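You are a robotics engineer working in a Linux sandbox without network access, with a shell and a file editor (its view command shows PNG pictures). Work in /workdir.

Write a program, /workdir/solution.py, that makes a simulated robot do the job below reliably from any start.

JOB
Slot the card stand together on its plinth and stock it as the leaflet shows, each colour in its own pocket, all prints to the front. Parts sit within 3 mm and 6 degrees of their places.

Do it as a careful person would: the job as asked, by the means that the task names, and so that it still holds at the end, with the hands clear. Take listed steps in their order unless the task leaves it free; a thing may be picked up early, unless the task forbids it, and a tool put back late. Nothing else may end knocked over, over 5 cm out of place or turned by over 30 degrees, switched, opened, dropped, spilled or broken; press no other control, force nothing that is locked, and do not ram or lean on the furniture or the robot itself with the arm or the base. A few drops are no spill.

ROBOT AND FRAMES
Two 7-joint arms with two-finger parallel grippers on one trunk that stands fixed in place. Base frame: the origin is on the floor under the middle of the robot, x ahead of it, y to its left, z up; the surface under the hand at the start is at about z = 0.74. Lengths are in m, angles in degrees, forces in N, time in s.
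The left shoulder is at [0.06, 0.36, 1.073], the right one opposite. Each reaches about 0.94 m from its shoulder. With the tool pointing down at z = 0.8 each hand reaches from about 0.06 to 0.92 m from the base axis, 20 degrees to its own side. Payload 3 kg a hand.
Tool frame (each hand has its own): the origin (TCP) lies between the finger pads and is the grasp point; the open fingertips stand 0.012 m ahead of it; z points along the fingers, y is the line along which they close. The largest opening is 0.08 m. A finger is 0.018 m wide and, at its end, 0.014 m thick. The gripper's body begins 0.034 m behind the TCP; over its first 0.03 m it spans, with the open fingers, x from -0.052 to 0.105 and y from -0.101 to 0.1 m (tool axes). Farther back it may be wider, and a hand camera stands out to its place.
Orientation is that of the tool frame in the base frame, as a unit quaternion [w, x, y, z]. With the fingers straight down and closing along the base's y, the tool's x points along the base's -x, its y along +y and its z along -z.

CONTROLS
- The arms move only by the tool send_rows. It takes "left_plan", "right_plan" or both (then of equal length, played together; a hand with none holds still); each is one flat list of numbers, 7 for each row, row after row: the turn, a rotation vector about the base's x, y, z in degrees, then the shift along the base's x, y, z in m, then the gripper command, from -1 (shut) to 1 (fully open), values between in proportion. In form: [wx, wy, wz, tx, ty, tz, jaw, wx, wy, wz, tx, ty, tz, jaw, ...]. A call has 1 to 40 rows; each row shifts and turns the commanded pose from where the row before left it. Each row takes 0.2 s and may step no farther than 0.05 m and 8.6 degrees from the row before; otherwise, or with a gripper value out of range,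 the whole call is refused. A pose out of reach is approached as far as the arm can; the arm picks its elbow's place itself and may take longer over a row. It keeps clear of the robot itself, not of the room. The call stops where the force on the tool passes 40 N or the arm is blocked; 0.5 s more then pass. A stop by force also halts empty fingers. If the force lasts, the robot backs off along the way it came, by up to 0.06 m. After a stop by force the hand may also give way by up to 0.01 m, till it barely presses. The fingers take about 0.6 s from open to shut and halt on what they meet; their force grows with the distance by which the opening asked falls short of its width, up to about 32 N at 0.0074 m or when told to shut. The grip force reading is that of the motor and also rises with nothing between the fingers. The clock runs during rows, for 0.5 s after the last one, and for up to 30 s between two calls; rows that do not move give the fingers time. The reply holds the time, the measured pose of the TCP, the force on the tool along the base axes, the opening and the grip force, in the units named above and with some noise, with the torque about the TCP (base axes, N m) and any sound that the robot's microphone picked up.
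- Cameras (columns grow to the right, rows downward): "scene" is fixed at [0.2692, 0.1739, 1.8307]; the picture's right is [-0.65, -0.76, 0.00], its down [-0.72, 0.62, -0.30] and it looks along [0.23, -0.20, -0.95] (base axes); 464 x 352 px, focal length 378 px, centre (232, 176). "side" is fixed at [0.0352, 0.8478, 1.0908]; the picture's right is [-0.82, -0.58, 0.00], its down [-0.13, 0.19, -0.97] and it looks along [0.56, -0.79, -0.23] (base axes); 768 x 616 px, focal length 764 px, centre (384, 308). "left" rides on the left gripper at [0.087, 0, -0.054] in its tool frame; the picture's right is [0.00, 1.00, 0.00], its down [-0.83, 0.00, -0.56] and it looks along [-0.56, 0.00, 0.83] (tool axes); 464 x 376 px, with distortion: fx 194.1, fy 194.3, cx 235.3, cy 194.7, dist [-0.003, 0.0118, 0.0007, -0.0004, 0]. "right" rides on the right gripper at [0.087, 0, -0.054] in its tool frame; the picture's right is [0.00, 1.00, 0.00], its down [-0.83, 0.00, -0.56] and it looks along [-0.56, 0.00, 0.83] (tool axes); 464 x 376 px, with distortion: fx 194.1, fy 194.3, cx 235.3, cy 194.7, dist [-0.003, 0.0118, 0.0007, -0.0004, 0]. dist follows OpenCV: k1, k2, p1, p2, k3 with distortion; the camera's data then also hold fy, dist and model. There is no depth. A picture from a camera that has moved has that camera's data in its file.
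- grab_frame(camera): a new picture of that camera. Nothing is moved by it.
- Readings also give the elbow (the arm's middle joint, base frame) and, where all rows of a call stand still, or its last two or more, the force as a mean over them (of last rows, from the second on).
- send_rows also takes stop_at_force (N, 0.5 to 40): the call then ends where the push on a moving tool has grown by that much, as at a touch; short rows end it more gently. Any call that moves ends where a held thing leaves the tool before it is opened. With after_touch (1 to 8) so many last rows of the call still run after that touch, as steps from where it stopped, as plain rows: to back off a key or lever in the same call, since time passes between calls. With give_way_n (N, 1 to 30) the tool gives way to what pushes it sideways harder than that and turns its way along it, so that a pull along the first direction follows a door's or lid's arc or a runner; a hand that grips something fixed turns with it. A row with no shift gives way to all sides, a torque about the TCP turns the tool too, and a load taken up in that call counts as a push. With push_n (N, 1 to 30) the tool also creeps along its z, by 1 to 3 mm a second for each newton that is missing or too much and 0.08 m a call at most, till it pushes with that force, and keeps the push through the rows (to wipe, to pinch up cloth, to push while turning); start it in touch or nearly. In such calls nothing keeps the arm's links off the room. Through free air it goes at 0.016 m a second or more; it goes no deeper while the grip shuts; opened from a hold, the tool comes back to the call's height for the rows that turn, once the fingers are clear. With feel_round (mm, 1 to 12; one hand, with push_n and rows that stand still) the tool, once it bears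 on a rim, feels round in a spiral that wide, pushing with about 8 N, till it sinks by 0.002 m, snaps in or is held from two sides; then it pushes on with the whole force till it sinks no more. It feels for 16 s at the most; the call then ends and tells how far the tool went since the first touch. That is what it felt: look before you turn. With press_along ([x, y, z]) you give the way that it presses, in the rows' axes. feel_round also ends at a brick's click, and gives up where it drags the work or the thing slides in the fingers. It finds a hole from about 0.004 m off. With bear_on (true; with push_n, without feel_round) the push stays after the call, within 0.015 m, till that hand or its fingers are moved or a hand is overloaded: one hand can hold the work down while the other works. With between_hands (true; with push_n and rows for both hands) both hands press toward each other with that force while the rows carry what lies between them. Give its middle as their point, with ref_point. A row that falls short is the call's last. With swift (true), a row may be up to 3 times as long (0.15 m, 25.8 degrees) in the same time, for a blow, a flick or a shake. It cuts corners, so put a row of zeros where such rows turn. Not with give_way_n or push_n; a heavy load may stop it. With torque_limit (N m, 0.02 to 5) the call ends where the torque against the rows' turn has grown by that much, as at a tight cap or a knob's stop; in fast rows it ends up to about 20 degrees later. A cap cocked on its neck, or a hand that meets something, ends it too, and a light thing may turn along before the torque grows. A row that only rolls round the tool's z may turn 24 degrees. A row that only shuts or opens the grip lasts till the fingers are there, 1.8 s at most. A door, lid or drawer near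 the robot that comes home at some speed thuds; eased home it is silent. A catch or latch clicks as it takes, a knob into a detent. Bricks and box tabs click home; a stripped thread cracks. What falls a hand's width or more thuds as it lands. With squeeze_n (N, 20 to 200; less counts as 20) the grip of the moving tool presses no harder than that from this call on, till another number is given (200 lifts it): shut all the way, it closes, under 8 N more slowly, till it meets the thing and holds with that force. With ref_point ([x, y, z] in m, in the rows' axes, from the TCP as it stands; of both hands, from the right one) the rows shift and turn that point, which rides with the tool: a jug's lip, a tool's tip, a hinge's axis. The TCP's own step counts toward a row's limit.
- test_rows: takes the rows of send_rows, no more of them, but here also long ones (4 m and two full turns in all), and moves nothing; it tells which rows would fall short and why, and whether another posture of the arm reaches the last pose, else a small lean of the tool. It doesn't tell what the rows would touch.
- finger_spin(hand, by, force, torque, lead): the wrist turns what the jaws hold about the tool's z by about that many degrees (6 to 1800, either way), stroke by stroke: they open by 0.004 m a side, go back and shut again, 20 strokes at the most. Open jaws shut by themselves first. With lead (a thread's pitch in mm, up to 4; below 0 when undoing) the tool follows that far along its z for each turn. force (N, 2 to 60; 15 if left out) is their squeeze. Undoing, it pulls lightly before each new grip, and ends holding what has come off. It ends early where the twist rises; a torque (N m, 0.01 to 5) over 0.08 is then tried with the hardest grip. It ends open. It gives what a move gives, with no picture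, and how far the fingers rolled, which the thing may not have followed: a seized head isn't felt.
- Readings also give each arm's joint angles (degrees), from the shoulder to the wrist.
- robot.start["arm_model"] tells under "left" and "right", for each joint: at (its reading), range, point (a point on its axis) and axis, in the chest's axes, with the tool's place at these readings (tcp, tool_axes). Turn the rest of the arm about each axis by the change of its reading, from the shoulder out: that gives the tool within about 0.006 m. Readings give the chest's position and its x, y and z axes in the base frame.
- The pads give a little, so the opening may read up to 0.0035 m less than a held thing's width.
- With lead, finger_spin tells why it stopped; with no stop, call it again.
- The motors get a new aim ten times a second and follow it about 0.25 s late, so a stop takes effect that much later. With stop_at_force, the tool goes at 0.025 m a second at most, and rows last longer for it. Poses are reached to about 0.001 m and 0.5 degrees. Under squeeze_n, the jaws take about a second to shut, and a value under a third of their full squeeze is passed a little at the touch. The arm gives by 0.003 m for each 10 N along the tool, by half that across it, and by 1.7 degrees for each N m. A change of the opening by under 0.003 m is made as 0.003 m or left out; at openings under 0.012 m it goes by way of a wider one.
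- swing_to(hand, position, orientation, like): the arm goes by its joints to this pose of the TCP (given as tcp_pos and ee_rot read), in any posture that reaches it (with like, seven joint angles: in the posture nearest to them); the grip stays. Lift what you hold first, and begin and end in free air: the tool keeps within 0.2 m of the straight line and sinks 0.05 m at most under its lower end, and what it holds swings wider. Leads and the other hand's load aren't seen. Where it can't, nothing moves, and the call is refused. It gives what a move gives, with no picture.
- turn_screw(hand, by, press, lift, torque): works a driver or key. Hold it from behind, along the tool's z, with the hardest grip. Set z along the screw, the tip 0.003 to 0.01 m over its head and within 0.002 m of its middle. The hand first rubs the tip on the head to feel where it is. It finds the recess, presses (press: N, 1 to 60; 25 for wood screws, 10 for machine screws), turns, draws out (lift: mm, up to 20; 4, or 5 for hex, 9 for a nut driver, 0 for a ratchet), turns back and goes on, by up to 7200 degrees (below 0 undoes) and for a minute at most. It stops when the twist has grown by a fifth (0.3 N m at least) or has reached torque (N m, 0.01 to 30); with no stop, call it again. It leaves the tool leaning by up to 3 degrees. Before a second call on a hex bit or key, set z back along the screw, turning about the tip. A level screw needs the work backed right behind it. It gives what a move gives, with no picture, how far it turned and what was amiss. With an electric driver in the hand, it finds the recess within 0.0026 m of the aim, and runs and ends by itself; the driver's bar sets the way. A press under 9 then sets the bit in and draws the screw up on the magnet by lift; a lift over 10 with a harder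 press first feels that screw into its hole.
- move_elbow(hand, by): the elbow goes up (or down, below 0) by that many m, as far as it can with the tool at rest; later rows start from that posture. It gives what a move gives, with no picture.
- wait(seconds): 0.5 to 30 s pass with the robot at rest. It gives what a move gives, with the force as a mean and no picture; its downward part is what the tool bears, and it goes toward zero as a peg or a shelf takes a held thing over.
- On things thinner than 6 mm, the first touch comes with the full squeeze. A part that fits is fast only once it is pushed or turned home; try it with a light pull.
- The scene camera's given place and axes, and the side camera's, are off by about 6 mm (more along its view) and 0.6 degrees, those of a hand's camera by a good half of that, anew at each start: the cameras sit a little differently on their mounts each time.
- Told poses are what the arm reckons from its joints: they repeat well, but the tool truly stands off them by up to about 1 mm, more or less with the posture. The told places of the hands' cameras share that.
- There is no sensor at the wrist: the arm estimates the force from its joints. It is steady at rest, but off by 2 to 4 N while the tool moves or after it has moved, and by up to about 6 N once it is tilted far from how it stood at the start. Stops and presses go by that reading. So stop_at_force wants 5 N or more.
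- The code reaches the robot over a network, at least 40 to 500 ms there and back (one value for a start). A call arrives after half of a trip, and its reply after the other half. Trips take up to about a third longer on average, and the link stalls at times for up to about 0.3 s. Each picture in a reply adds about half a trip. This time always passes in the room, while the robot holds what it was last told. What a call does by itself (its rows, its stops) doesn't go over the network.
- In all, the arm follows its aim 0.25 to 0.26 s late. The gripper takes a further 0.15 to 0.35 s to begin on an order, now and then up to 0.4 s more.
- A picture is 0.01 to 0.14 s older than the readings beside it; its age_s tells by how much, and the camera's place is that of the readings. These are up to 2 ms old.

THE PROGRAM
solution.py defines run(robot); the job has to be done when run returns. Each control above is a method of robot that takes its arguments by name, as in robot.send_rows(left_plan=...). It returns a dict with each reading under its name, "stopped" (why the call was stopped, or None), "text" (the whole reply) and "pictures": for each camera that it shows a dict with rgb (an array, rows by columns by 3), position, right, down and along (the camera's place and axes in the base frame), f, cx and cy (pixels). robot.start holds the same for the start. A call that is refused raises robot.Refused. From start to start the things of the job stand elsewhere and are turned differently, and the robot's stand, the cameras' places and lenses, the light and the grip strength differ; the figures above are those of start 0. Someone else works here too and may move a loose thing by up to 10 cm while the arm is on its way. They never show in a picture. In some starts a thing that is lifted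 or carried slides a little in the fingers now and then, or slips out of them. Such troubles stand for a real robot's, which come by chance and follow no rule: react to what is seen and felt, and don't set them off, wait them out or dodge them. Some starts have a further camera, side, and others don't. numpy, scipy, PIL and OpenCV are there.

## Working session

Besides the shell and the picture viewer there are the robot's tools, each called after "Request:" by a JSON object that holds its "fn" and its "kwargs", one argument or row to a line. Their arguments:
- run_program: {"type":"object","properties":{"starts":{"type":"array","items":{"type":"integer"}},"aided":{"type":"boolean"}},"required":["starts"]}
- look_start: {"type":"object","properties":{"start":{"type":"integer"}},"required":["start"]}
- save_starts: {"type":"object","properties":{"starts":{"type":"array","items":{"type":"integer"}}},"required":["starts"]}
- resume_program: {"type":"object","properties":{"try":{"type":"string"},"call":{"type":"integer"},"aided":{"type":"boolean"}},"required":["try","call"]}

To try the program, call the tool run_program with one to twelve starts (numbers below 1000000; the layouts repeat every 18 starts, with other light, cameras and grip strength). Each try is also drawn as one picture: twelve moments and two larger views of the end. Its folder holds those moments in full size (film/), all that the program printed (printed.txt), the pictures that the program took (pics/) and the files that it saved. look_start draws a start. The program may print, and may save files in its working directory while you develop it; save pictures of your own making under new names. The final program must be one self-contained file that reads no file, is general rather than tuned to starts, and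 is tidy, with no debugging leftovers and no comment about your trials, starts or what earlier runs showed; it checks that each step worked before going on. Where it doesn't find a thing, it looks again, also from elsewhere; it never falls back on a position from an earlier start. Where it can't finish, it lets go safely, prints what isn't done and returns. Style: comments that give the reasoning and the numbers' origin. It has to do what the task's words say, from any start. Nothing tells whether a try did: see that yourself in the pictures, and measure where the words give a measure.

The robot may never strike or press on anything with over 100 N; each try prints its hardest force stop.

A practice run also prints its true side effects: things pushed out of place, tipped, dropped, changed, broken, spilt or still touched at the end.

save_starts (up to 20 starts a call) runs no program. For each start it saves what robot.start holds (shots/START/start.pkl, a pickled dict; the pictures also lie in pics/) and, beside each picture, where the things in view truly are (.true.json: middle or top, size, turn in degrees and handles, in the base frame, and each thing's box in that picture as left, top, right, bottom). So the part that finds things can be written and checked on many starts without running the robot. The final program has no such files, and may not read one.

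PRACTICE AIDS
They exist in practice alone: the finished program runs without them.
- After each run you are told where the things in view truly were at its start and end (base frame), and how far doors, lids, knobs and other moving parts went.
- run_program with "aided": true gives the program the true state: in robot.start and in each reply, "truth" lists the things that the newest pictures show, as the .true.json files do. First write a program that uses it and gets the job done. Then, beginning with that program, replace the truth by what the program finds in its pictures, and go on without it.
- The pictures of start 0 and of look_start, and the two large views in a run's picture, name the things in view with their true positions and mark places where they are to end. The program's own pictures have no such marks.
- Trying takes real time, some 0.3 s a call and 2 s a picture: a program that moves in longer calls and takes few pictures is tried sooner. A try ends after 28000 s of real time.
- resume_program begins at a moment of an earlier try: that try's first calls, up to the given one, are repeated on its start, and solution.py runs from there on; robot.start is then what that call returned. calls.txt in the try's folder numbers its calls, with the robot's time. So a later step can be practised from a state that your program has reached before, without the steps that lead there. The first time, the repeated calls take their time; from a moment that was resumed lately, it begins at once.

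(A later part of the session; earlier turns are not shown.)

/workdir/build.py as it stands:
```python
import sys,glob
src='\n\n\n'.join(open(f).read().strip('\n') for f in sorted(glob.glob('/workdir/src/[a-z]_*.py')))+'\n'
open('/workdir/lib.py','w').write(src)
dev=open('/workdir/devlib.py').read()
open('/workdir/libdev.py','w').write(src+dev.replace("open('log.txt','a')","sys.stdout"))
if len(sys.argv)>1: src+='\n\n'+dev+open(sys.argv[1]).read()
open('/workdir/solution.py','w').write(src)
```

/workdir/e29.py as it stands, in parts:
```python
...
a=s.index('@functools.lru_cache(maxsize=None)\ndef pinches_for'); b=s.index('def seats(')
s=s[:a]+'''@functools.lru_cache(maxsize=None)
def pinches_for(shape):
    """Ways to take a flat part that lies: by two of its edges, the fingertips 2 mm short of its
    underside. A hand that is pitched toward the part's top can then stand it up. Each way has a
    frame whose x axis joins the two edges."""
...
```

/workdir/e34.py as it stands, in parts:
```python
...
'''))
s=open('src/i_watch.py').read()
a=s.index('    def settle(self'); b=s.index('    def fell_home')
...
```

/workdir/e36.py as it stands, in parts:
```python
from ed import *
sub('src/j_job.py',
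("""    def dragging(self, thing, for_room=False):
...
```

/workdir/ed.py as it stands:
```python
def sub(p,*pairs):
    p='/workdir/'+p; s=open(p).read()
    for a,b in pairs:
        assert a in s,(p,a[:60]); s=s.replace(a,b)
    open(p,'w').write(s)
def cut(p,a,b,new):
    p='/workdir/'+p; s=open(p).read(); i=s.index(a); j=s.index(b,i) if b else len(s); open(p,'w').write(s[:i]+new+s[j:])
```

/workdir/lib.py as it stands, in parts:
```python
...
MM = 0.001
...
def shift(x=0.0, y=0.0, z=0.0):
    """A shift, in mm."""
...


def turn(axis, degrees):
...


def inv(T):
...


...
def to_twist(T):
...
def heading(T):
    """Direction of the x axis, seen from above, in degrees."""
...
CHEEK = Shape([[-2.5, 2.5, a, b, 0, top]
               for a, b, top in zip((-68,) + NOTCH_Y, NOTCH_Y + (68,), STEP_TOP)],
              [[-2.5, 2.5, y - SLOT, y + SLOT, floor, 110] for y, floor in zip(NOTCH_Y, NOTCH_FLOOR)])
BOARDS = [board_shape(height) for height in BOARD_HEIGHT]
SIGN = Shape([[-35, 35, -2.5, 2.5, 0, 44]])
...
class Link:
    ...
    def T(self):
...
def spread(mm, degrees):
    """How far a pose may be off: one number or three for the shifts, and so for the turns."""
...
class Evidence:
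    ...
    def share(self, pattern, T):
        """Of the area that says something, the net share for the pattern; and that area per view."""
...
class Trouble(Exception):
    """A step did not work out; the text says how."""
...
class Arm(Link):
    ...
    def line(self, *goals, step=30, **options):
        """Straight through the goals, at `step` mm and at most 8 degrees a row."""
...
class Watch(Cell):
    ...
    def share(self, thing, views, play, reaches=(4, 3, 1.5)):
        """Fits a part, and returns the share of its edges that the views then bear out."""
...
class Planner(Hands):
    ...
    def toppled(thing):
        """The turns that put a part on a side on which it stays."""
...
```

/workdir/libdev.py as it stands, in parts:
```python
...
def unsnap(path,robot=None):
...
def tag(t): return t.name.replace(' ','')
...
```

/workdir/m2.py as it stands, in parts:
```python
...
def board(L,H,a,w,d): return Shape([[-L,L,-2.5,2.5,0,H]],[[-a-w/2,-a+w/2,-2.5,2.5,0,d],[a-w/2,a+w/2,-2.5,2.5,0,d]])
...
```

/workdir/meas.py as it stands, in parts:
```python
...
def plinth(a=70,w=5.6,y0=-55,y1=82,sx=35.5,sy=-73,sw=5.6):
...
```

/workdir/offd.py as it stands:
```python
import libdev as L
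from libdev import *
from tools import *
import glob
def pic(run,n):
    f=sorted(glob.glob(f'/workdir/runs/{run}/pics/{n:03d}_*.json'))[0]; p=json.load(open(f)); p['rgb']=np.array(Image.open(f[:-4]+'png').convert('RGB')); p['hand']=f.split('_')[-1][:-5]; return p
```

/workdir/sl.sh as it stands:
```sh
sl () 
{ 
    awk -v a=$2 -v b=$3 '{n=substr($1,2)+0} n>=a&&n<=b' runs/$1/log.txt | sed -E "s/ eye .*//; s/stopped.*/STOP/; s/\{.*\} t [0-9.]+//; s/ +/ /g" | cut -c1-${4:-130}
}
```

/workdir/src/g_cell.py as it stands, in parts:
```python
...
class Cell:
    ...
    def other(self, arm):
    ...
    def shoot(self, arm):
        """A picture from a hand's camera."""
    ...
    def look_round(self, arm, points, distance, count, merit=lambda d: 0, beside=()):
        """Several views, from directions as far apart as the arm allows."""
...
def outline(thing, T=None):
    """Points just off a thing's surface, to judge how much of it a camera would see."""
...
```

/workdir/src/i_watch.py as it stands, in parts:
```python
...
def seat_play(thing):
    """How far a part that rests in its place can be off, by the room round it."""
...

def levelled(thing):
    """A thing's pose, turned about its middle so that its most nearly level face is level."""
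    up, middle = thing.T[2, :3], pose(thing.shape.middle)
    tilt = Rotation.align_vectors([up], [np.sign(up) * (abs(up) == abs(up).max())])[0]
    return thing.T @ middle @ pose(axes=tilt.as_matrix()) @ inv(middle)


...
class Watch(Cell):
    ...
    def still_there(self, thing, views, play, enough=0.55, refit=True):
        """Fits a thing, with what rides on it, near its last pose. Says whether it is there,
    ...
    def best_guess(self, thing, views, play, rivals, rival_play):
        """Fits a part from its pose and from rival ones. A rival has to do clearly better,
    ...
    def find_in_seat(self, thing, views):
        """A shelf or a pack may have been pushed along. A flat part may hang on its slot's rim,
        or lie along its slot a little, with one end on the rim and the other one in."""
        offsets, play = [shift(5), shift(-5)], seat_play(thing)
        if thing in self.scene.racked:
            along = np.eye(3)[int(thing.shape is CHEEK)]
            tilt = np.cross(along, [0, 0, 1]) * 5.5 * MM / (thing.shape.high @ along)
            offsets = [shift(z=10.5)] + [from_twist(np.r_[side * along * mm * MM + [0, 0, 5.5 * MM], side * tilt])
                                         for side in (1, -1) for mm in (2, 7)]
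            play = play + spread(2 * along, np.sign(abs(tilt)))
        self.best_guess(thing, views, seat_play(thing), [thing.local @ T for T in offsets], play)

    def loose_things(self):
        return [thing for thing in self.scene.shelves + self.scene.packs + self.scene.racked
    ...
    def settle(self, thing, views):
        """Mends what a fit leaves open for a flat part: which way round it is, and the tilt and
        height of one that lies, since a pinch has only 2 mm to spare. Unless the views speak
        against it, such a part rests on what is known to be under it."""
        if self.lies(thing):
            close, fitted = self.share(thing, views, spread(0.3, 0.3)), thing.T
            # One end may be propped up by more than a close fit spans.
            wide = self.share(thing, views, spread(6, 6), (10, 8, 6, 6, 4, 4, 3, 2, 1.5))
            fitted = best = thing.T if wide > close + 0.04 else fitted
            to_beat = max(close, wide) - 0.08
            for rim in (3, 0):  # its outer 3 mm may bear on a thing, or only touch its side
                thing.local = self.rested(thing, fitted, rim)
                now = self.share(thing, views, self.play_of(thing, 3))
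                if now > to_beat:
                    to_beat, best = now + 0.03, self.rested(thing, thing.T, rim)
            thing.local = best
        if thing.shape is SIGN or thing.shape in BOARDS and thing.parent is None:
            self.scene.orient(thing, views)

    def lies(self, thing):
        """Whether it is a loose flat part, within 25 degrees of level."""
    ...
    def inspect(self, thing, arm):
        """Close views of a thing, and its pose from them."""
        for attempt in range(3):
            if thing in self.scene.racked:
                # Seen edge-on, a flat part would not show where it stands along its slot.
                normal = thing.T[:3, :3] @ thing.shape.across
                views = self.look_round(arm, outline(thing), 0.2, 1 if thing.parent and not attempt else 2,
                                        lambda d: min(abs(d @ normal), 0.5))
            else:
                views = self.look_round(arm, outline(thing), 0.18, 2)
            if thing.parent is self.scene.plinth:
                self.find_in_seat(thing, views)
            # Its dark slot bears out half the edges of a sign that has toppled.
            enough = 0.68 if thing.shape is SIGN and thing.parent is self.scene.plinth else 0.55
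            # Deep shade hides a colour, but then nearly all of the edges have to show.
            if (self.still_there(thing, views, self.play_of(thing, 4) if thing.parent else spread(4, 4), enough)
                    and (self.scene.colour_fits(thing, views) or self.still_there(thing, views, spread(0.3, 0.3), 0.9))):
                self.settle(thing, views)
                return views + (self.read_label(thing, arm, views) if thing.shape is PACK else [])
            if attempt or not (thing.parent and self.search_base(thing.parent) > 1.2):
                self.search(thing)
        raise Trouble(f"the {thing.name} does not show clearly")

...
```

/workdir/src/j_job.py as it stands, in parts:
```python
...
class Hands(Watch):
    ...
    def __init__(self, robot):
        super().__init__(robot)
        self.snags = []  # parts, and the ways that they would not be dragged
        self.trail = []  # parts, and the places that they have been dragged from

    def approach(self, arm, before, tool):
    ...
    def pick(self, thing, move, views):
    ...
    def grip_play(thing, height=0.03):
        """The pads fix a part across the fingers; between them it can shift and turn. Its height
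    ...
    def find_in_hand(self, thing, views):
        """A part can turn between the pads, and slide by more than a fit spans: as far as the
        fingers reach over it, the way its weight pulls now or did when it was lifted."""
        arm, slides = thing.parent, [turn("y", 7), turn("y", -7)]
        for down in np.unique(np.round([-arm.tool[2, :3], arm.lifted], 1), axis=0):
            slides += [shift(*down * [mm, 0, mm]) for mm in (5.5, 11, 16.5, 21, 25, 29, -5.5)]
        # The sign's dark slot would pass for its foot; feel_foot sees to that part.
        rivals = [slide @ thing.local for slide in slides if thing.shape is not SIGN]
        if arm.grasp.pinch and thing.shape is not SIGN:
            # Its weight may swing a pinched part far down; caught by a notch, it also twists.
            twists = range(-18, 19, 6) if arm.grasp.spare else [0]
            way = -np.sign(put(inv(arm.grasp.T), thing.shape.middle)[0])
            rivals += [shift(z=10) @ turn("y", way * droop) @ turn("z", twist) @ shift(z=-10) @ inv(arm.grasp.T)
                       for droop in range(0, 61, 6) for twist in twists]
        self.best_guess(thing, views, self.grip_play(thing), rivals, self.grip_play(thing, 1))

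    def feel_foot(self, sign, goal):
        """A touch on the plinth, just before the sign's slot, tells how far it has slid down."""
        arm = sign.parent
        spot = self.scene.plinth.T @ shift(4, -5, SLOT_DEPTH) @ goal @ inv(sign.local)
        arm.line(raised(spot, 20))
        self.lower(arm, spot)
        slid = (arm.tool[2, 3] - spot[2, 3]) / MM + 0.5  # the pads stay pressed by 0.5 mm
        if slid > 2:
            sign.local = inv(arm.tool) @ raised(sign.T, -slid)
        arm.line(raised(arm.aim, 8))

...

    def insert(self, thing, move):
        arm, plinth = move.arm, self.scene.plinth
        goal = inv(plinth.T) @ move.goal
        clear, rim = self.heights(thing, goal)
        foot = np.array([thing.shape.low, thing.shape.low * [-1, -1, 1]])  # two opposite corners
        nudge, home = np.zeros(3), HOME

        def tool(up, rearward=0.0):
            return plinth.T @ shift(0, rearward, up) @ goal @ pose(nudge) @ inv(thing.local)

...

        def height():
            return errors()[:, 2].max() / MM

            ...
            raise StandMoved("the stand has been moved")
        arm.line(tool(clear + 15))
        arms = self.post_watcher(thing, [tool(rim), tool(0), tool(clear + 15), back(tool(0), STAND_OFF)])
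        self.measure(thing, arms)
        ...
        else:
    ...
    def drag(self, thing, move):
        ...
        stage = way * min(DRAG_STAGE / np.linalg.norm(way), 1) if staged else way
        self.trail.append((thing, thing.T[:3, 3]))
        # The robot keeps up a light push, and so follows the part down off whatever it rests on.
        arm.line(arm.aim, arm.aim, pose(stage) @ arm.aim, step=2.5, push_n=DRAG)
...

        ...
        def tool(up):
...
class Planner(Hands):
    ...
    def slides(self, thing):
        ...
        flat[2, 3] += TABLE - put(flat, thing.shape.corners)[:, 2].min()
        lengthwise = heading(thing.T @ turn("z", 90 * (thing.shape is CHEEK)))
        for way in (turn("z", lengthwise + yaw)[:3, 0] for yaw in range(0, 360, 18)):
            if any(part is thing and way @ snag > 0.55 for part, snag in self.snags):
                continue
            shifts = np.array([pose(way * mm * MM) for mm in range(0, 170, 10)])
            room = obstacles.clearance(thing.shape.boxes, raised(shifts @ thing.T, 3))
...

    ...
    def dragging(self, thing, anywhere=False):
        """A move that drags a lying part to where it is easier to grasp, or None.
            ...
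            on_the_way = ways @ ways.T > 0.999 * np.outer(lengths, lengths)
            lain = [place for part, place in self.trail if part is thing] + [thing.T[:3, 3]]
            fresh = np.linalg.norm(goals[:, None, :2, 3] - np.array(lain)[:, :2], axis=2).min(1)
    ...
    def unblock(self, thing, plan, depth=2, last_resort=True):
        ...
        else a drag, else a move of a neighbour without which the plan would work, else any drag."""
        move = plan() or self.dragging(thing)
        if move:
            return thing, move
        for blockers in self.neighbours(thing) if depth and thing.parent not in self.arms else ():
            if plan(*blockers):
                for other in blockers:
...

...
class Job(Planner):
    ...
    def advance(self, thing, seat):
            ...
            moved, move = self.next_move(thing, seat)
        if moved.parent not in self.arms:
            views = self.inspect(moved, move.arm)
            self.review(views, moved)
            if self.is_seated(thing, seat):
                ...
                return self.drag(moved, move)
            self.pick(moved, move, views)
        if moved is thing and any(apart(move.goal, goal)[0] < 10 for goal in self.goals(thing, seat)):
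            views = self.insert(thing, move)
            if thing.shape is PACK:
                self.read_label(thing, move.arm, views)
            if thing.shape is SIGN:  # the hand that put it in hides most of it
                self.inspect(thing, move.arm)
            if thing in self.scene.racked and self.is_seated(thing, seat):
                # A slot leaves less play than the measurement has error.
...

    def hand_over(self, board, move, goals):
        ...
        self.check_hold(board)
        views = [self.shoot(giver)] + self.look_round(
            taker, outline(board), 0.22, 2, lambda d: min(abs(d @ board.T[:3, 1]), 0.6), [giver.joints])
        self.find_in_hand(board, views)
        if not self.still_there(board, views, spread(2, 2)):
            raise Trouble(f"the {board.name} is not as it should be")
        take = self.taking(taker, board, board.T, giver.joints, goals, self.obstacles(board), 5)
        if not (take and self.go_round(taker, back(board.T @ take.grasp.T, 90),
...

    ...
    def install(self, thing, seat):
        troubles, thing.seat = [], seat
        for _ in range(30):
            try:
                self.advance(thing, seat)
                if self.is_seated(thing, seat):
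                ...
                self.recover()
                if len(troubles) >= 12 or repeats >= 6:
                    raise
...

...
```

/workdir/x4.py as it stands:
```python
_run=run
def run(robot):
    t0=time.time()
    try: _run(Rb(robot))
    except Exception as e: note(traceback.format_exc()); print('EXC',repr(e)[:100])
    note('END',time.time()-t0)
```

View /workdir/v/a.png

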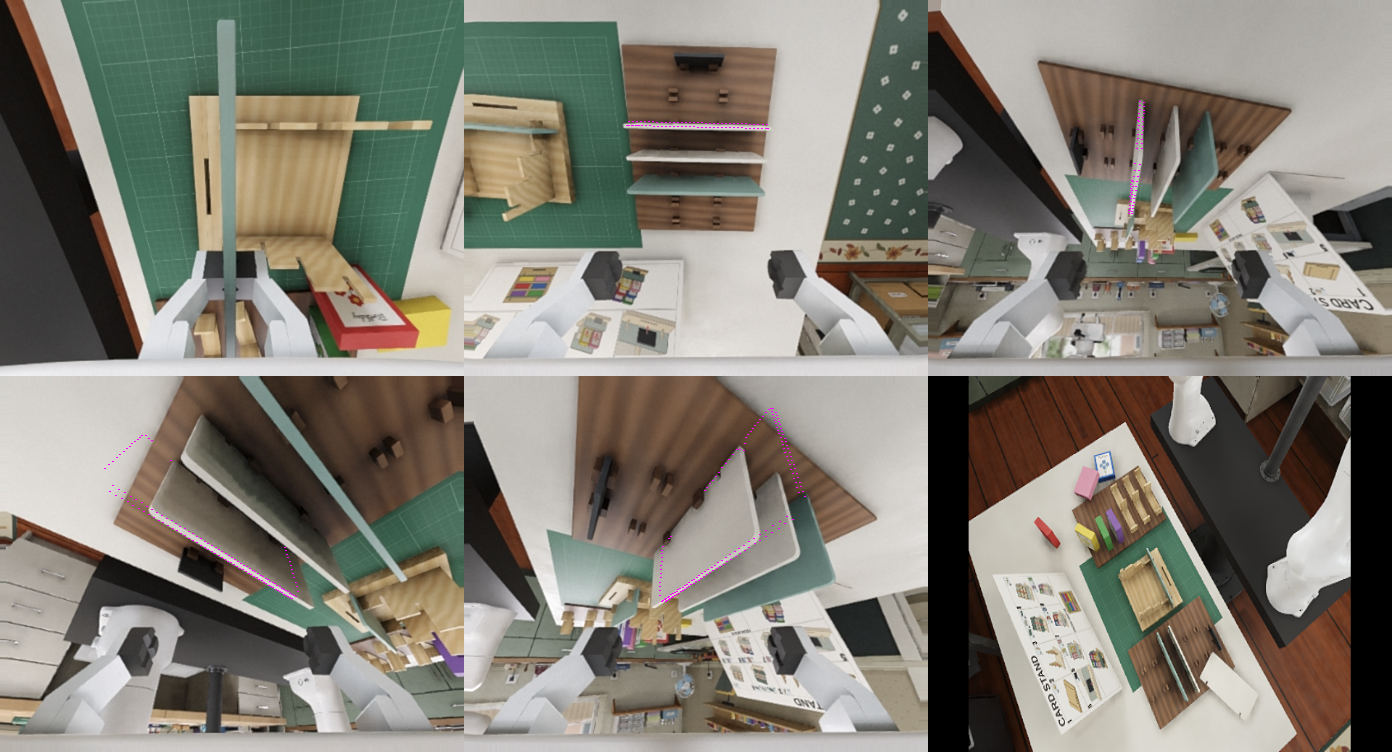

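```bash
cd /workdir && . ./sl.sh; sl 058_start126 222 242 120 | grep -vE "fit " | head -22; python - <<'E'
from offd import *
L.note=lambda *a:None
f=sorted(glob.glob('runs/058_start126/s02[34]*_about.pkl'))[0]; print(f)
J,V=unsnap(f)
cv2.imwrite('v/a.png',np.hstack([np.uint8(v.rgb) for v in V[:3]])[::1,::1,::-1])
E
grep -h " pick " runs/056*/log.txt | awk '{for(i=1;i<=NF;i++) if($i=="cost") print int($(i+1))}' | sort -n | uniq -c | tr '\n' ' '
```

```text
[222] pick board 4 left cost 0.7 w 5 open 23 at [ 0. 0. 88.1] dir [ 0. 0. -1.] lean [ 0. 0. -1.]
[223] swing l 0 t 382.9 [551.7 369.2 891.3] F [0.2, 0.0, 0.5] gap 79.5 
[225] send_ l 1 t 385.0 [551.5 368.9 891.5] F [0.5, 0.0, 0.5] gap 23.0 
[226] send_ l 1 t 385.8 [550.8 368.8 877.2] F [1.0, 0.5, 1.7] gap 23.0 
[227] send_ l 9 [551.4 369. 837.2] F [0.6, 0.2, 0.9] gap 23.0 
[228] send_ l 1 [551.4 369. 837. ] F [0.3, 0.4, 1.8] gap 5.0 
[229] send_ l 5 t 391.0 [551.4 369.3 876.7] F [-0.1, 0.8, 0.3] gap 5.0 
[229] heights (np.int64(42), np.int64(25))
[230] swing l 0 t 392.6 [ 551.4 367.4 1005.8] F [0.0, -0.2, 0.7] gap 5.0 
[230] FORCED drop board 4 0.0 [0.55 0.37 1.01]
[231] send_ l 1 t 393.5 [ 551.8 368.1 1006.5] F [0.7, -0.3, 0.9] gap 17.0 heard:thud
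[232] send_ l 1 t 394.7 [ 551.8 368.1 1006.4] F [0.4, -0.4, 0.8] gap 0.0 heard:thud, thud, thud
[232] TROUBLE in insert : the held thing left the tool
[232] RECOVER
[233] send_ l 1 t 395.7 [ 551.8 368.1 1006.5] F [0.5, -0.4, 1.0] gap 15.0 
[234] send_ l 4 t 397.1 [ 551.2 367.4 1056.3] F [-1.1, 0.5, 0.2] gap 15.0 
[234] ADVANCE board 4
[234] SEARCH board 4
[235] swing l 0 t 398.8 [554. 341.6 987.6] F [-0.6, 1.6, 1.2] gap 15.0 
[236] send_ l 1 t 400.4 [553.9 341.8 987.6] F [-0.7, 1.8, 1.6] gap 80.0 
[238] swing l 0 t 404.5 [680.9 422.4 937.6] F [-0.2, -1.4, 1.8] gap 80.0 
[240] swing l 0 t 407.1 [572.5 513.4 937.7] F [0.6, 0.4, 1.4] gap 80.0 
runs/058_start126/s0241_about.pkl
     44 0      79 1      60 2      17 3       9 4      10 5       5 6       1 7 
```

View /workdir/v/a.png

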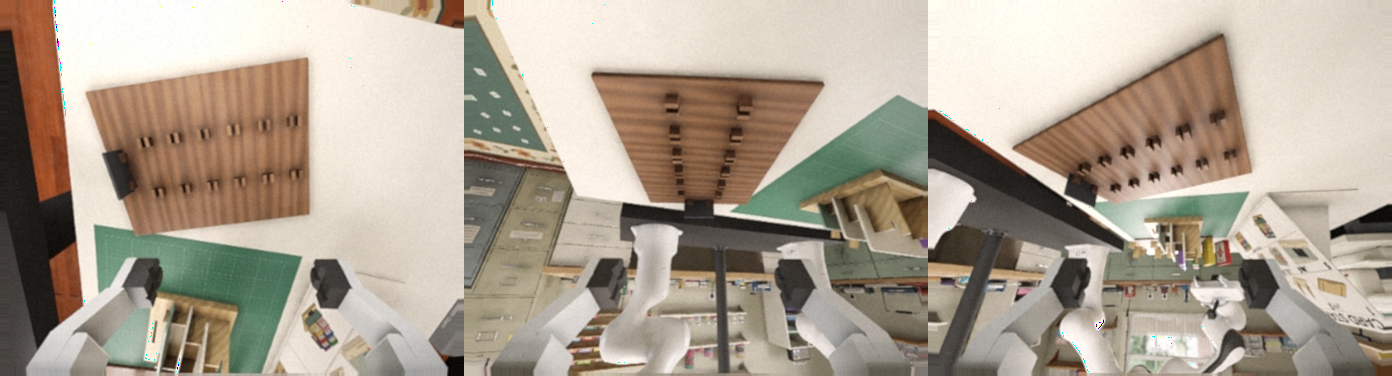

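```bash
cd /workdir && cat > t123.py <<'E'
from offd import *
import sys,collections
L.note=lambda *a:None
R=collections.defaultdict(list)
for r in sys.argv[1:]:
  for f in sorted(glob.glob(f'runs/{r}*/s*_[mi]_*.pkl')):
    if not any(k in f for k in ('cheek','board')): continue
    J,V=unsnap(f); t=next(x for x in J.scene.things if tag(x)==f.split('_')[-1][:-4])
    k='seat' if t.parent is J.scene.plinth else 'rack' if t.parent is J.scene.rack else 'hand' if t.parent else 'loose'
    s=J.share(t,V,spread(.3,.3)); R[k,t.name[:5]].append((round(float(s),2),f[14:23]))
for k,v in R.items(): v=sorted(v); print(k,len(v),'median',v[len(v)//2][0],v[:5])
E
timeout 560 python t123.py 056 058_start134 058_start138
```

```text
('rack', 'cheek') 28 median 0.96 [(0.9, '119/s0059'), (0.91, '112/s0059'), (0.91, '118/s0057'), (0.91, '123/s0060'), (0.92, '114/s0058')]
('hand', 'cheek') 60 median 0.92 [(0.74, '114/s0117'), (0.78, '114/s0146'), (0.79, '114/s0121'), (0.81, '118/s0104'), (0.82, '116/s0097')]
('seat', 'cheek') 28 median 0.94 [(0.58, '138/s0139'), (0.61, '113/s0113'), (0.63, '121/s0092'), (0.84, '112/s0086'), (0.9, '114/s0127')]
('rack', 'board') 55 median 0.99 [(0.73, '138/s0326'), (0.87, '122/s0292'), (0.9, '112/s0185'), (0.9, '116/s0205'), (0.91, '134/s0251')]
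('hand', 'board') 132 median 0.97 [(0.72, '134/s0230'), (0.73, '134/s0226'), (0.73, '134/s0234'), (0.85, '123/s0248'), (0.87, '123/s0140')]
('seat', 'board') 56 median 0.99 [(0.7, '134/s0246'), (0.84, '138/s0323'), (0.94, '112/s0147'), (0.95, '116/s0199'), (0.96, '118/s0145')]
('loose', 'cheek') 2 median 0.92 [(0.9, '114/s0101'), (0.92, '114/s0079')]
('loose', 'board') 4 median 0.97 [(0.61, '134/s0209'), (0.93, '134/s0150'), (0.97, '138/s0170'), (1.0, '123/s0220')]
```

```bash
cd /workdir && cat > e37.py <<'E'
from ed import *
sub('src/i_watch.py',
("""def levelled(thing):""","""def lengthwise(thing):
    \"\"\"Rival poses for a board. Its long edges bear out any of them; only its ends tell.\"\"\"
    return [thing.local @ shift(mm) for mm in range(-35, 36, 7) if mm and thing.shape in BOARDS]


def levelled(thing):"""),
("""            play = play + spread(2 * along, np.sign(abs(tilt)))
        self.best_guess(thing, views, seat_play(thing), [thing.local @ T for T in offsets], play)
""","""            play = play + spread(2 * along, np.sign(abs(tilt)))
        rivals = [thing.local @ T for T in offsets] + [T @ shift(z=10.5) for T in lengthwise(thing)]
        self.best_guess(thing, views, seat_play(thing), rivals, play)
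"""),
("""        if self.lies(thing):
            close, fitted""","""        if thing.shape in BOARDS and thing.parent is None:
            self.best_guess(thing, views, spread(0.3, 0.3), lengthwise(thing), spread(2, 2))
        if self.lies(thing):
            close, fitted"""),
("""        \"\"\"Mends what a fit leaves open for a flat part: which way round it is, and the tilt and
        height of one that lies, since a pinch has only 2 mm to spare. Unless the views speak
        against it, such a part rests on what is known to be under it.\"\"\"""",
"""        \"\"\"Mends what a fit leaves open for a flat part: where its ends are, which way round it is, and
        the tilt and height of one that lies, since a pinch has only 2 mm to spare. Unless the views
        speak against it, such a part rests on what is known to be under it.\"\"\""""))
sub('src/j_job.py',
("""        rivals = [slide @ thing.local for slide in slides if thing.shape is not SIGN]
""","""        rivals = [slide @ thing.local for slide in slides if thing.shape is not SIGN] + lengthwise(thing)
"""),
("""    def feel_foot(self, sign, goal):""","""    def study_board(self, board):
        \"\"\"Fits a held board to pictures of its face, which the other hand takes.\"\"\"
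        holder = board.parent
        views = [self.shoot(holder)] + self.look_round(
            self.other(holder), outline(board), 0.22, 2, lambda d: min(abs(d @ board.T[:3, 1]), 0.6), [holder.joints])
        self.find_in_hand(board, views)
        if not self.still_there(board, views, self.grip_play(board, 2)):
            raise Trouble(f"the {board.name} is not as it should be")
        return views

    def feel_foot(self, sign, goal):"""),
("""        views = [self.shoot(giver)] + self.look_round(
            taker, outline(board), 0.22, 2, lambda d: min(abs(d @ board.T[:3, 1]), 0.6), [giver.joints])
        self.find_in_hand(board, views)
        if not self.still_there(board, views, spread(2, 2)):
            raise Trouble(f"the {board.name} is not as it should be")
""","""        views = self.study_board(board)
"""),
("def insert(self, thing, move):\n","def insert(self, thing, move, from_rack):\n"),
("""        arm.line(tool(clear + 15))
        arms = self.post_watcher""","""        if thing.shape in BOARDS and not from_rack:  # there is then less telling how it was grasped
            with contextlib.suppress(NoWay):
                self.study_board(thing)
        arm.line(tool(clear + 15))
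        arms = self.post_watcher"""),
("""        if moved.parent not in self.arms:
            views = self.inspect(moved, move.arm)
""","""        from_rack = False
        if moved.parent not in self.arms:
            views = self.inspect(moved, move.arm)
"""),
("""            self.pick(moved, move, views)
""","""            from_rack = moved.parent is self.scene.rack
            self.pick(moved, move, views)
"""),
("views = self.insert(thing, move)","views = self.insert(thing, move, from_rack)"),
("""            if thing.shape is SIGN:  # the hand that put it in hides most of it
                self.inspect(thing, move.arm)
""","""            # The hand hides most of the sign. A board that is home bears out over 0.9 of its edges.
            if thing.shape is SIGN or thing.shape in BOARDS and self.share(thing, views, spread(0.3, 0.2)) < 0.9:
                self.inspect(thing, move.arm)
"""),
("""        self.trail = []  # parts, and the places that they have been dragged from
""","""        self.trail = []  # parts, where they have been dragged from, and which way
"""),
("""        self.trail.append((thing, thing.T[:3, 3]))
""","""        self.trail.append((thing, thing.T[:3, 3], way / np.linalg.norm(way)))
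"""),
("""            if any(part is thing and way @ snag > 0.55 for part, snag in self.snags):
                continue
""","""            if any(way @ other > 0.55 for other in barred):
                continue
"""),
("""        lengthwise = heading(thing.T @ turn("z", 90 * (thing.shape is CHEEK)))
        for way in (turn("z", lengthwise + yaw)[:3, 0] for yaw in range(0, 360, 18)):
""","""        # A way is also barred if a drag along it has left the part where it was.
        barred = [way for part, way in self.snags if part is thing]
        barred += [way for part, place, way in self.trail
                   if part is thing and np.linalg.norm((place - thing.T[:3, 3])[:2]) < 8 * MM]
        long_side = heading(thing.T @ turn("z", 90 * (thing.shape is CHEEK)))
        for way in (turn("z", long_side + yaw)[:3, 0] for yaw in range(0, 360, 18)):
"""),
("lain = [place for part, place in self.trail if part is thing]","lain = [place for part, place, _ in self.trail if part is thing]"),
("""        move = plan() or self.dragging(thing)
        if move:
""","""        move = plan()
        if move is None or move.grasp.spare and move.cost > 9:  # a notch pinch that is cramped or has failed
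            move = self.dragging(thing) or move
        if move:
"""),
("for _ in range(30):\n            try:\n                self.advance","for _ in range(45):\n            try:\n                self.advance"),
("if len(troubles) >= 12 or repeats >= 6:","if len(troubles) >= 20 or repeats >= (12 if \"missed\" in str(trouble) else 6):"))
E
python e37.py && python build.py x4.py && cat > t124.py <<'E'
from offd import *
L.note=lambda *a:None
def rel(J,t): return (to_twist(inv(J.scene.plinth.T@t.seat)@t.T)*[1e3,1e3,1e3,57,57,57]).round(1) if 0 else ((inv(J.scene.plinth.T)@t.T)[:3,3]-t.seat[:3,3]).round(4)*1e3
J,V=unsnap('runs/058_start134/s0209_i_board2.pkl'); t=J.scene.boards[1]; t0=time.time(); J.settle(t,V); print(t.T[:3,3],time.time()-t0)
for f,k in (('058_start134/s0226_m_board2',1),('058_start134/s0234_m_board2',1)):
    J,V=unsnap(f'runs/{f}.pkl'); t=J.scene.boards[k]; t0=time.time(); J.find_in_hand(t,V); print(f,rel(J,t),J.share(t,V,spread(.3,.3)),time.time()-t0)
for f,k in (('058_start134/s0246_m_board2',1),('058_start138/s0323_m_board1',0)):
    J,V=unsnap(f'runs/{f}.pkl'); t=J.scene.boards[k]; t0=time.time(); J.find_in_seat(t,V); print(f,rel(J,t),J.share(t,V,spread(.3,.3)),time.time()-t0)
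E
python t124.py; grep -n "insert" devlib.py smoke.py | cut -c1-170; sed -n '/def dislike/,/^$/p' src/g_cell.py
```

```text
[0.41 0.37 0.75] 2.623955011367798
058_start134/s0226_m_board2 [31.2 -0.1 76.2] 0.972972972972973 5.862652778625488
058_start134/s0234_m_board2 [33.5  0.5 10.6] 0.954954954954955 6.056706666946411
058_start134/s0246_m_board2 [0.  0.1 0. ] 0.7052023121387283 4.5433549880981445
058_start138/s0323_m_board1 [ 5.6  0.1 10.4] 0.9875776397515528 4.004024505615234
devlib.py:2:import sys; sys.path.insert(0,"/workdir")
devlib.py:100:wrap(Hands,'insert'); wrap(Hands,'heights',after=lambda s,r,*a:note('  heights',r))
    def dislike(self, arm, tools):
        """A cost for tool poses within about 30 mm and 15 degrees of a setback."""
        return sum(4 * np.exp(-np.linalg.norm((tools - tool)[:, :3] * [3, 3, 3, 30], axis=(1, 2)))
                   for which, tool in self.setbacks if which is arm)
```

```bash
cd /workdir && python - <<'E'
from ed import *
sub('src/i_watch.py',("""            # Its dark slot bears out half the edges of a sign that has toppled.
            enough = 0.68 if thing.shape is SIGN and thing.parent is self.scene.plinth else 0.55
""","""            # Half the edges or more are borne out by the dark slot of a sign that has toppled,
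            # and by the long edges of a board that hangs askew.
            misleads = thing.parent is self.scene.plinth and (thing.shape is SIGN or thing.shape in BOARDS)
            enough = 0.55 if not misleads else 0.68 if thing.shape is SIGN else 0.75
"""))
E
python build.py x4.py && timeout 300 python smoke.py "[0]" 2>&1 | tail -2; python build.py x11.py; cp -r src src_bak14
```

```text
0 ok 399 calls [] [] 98
```

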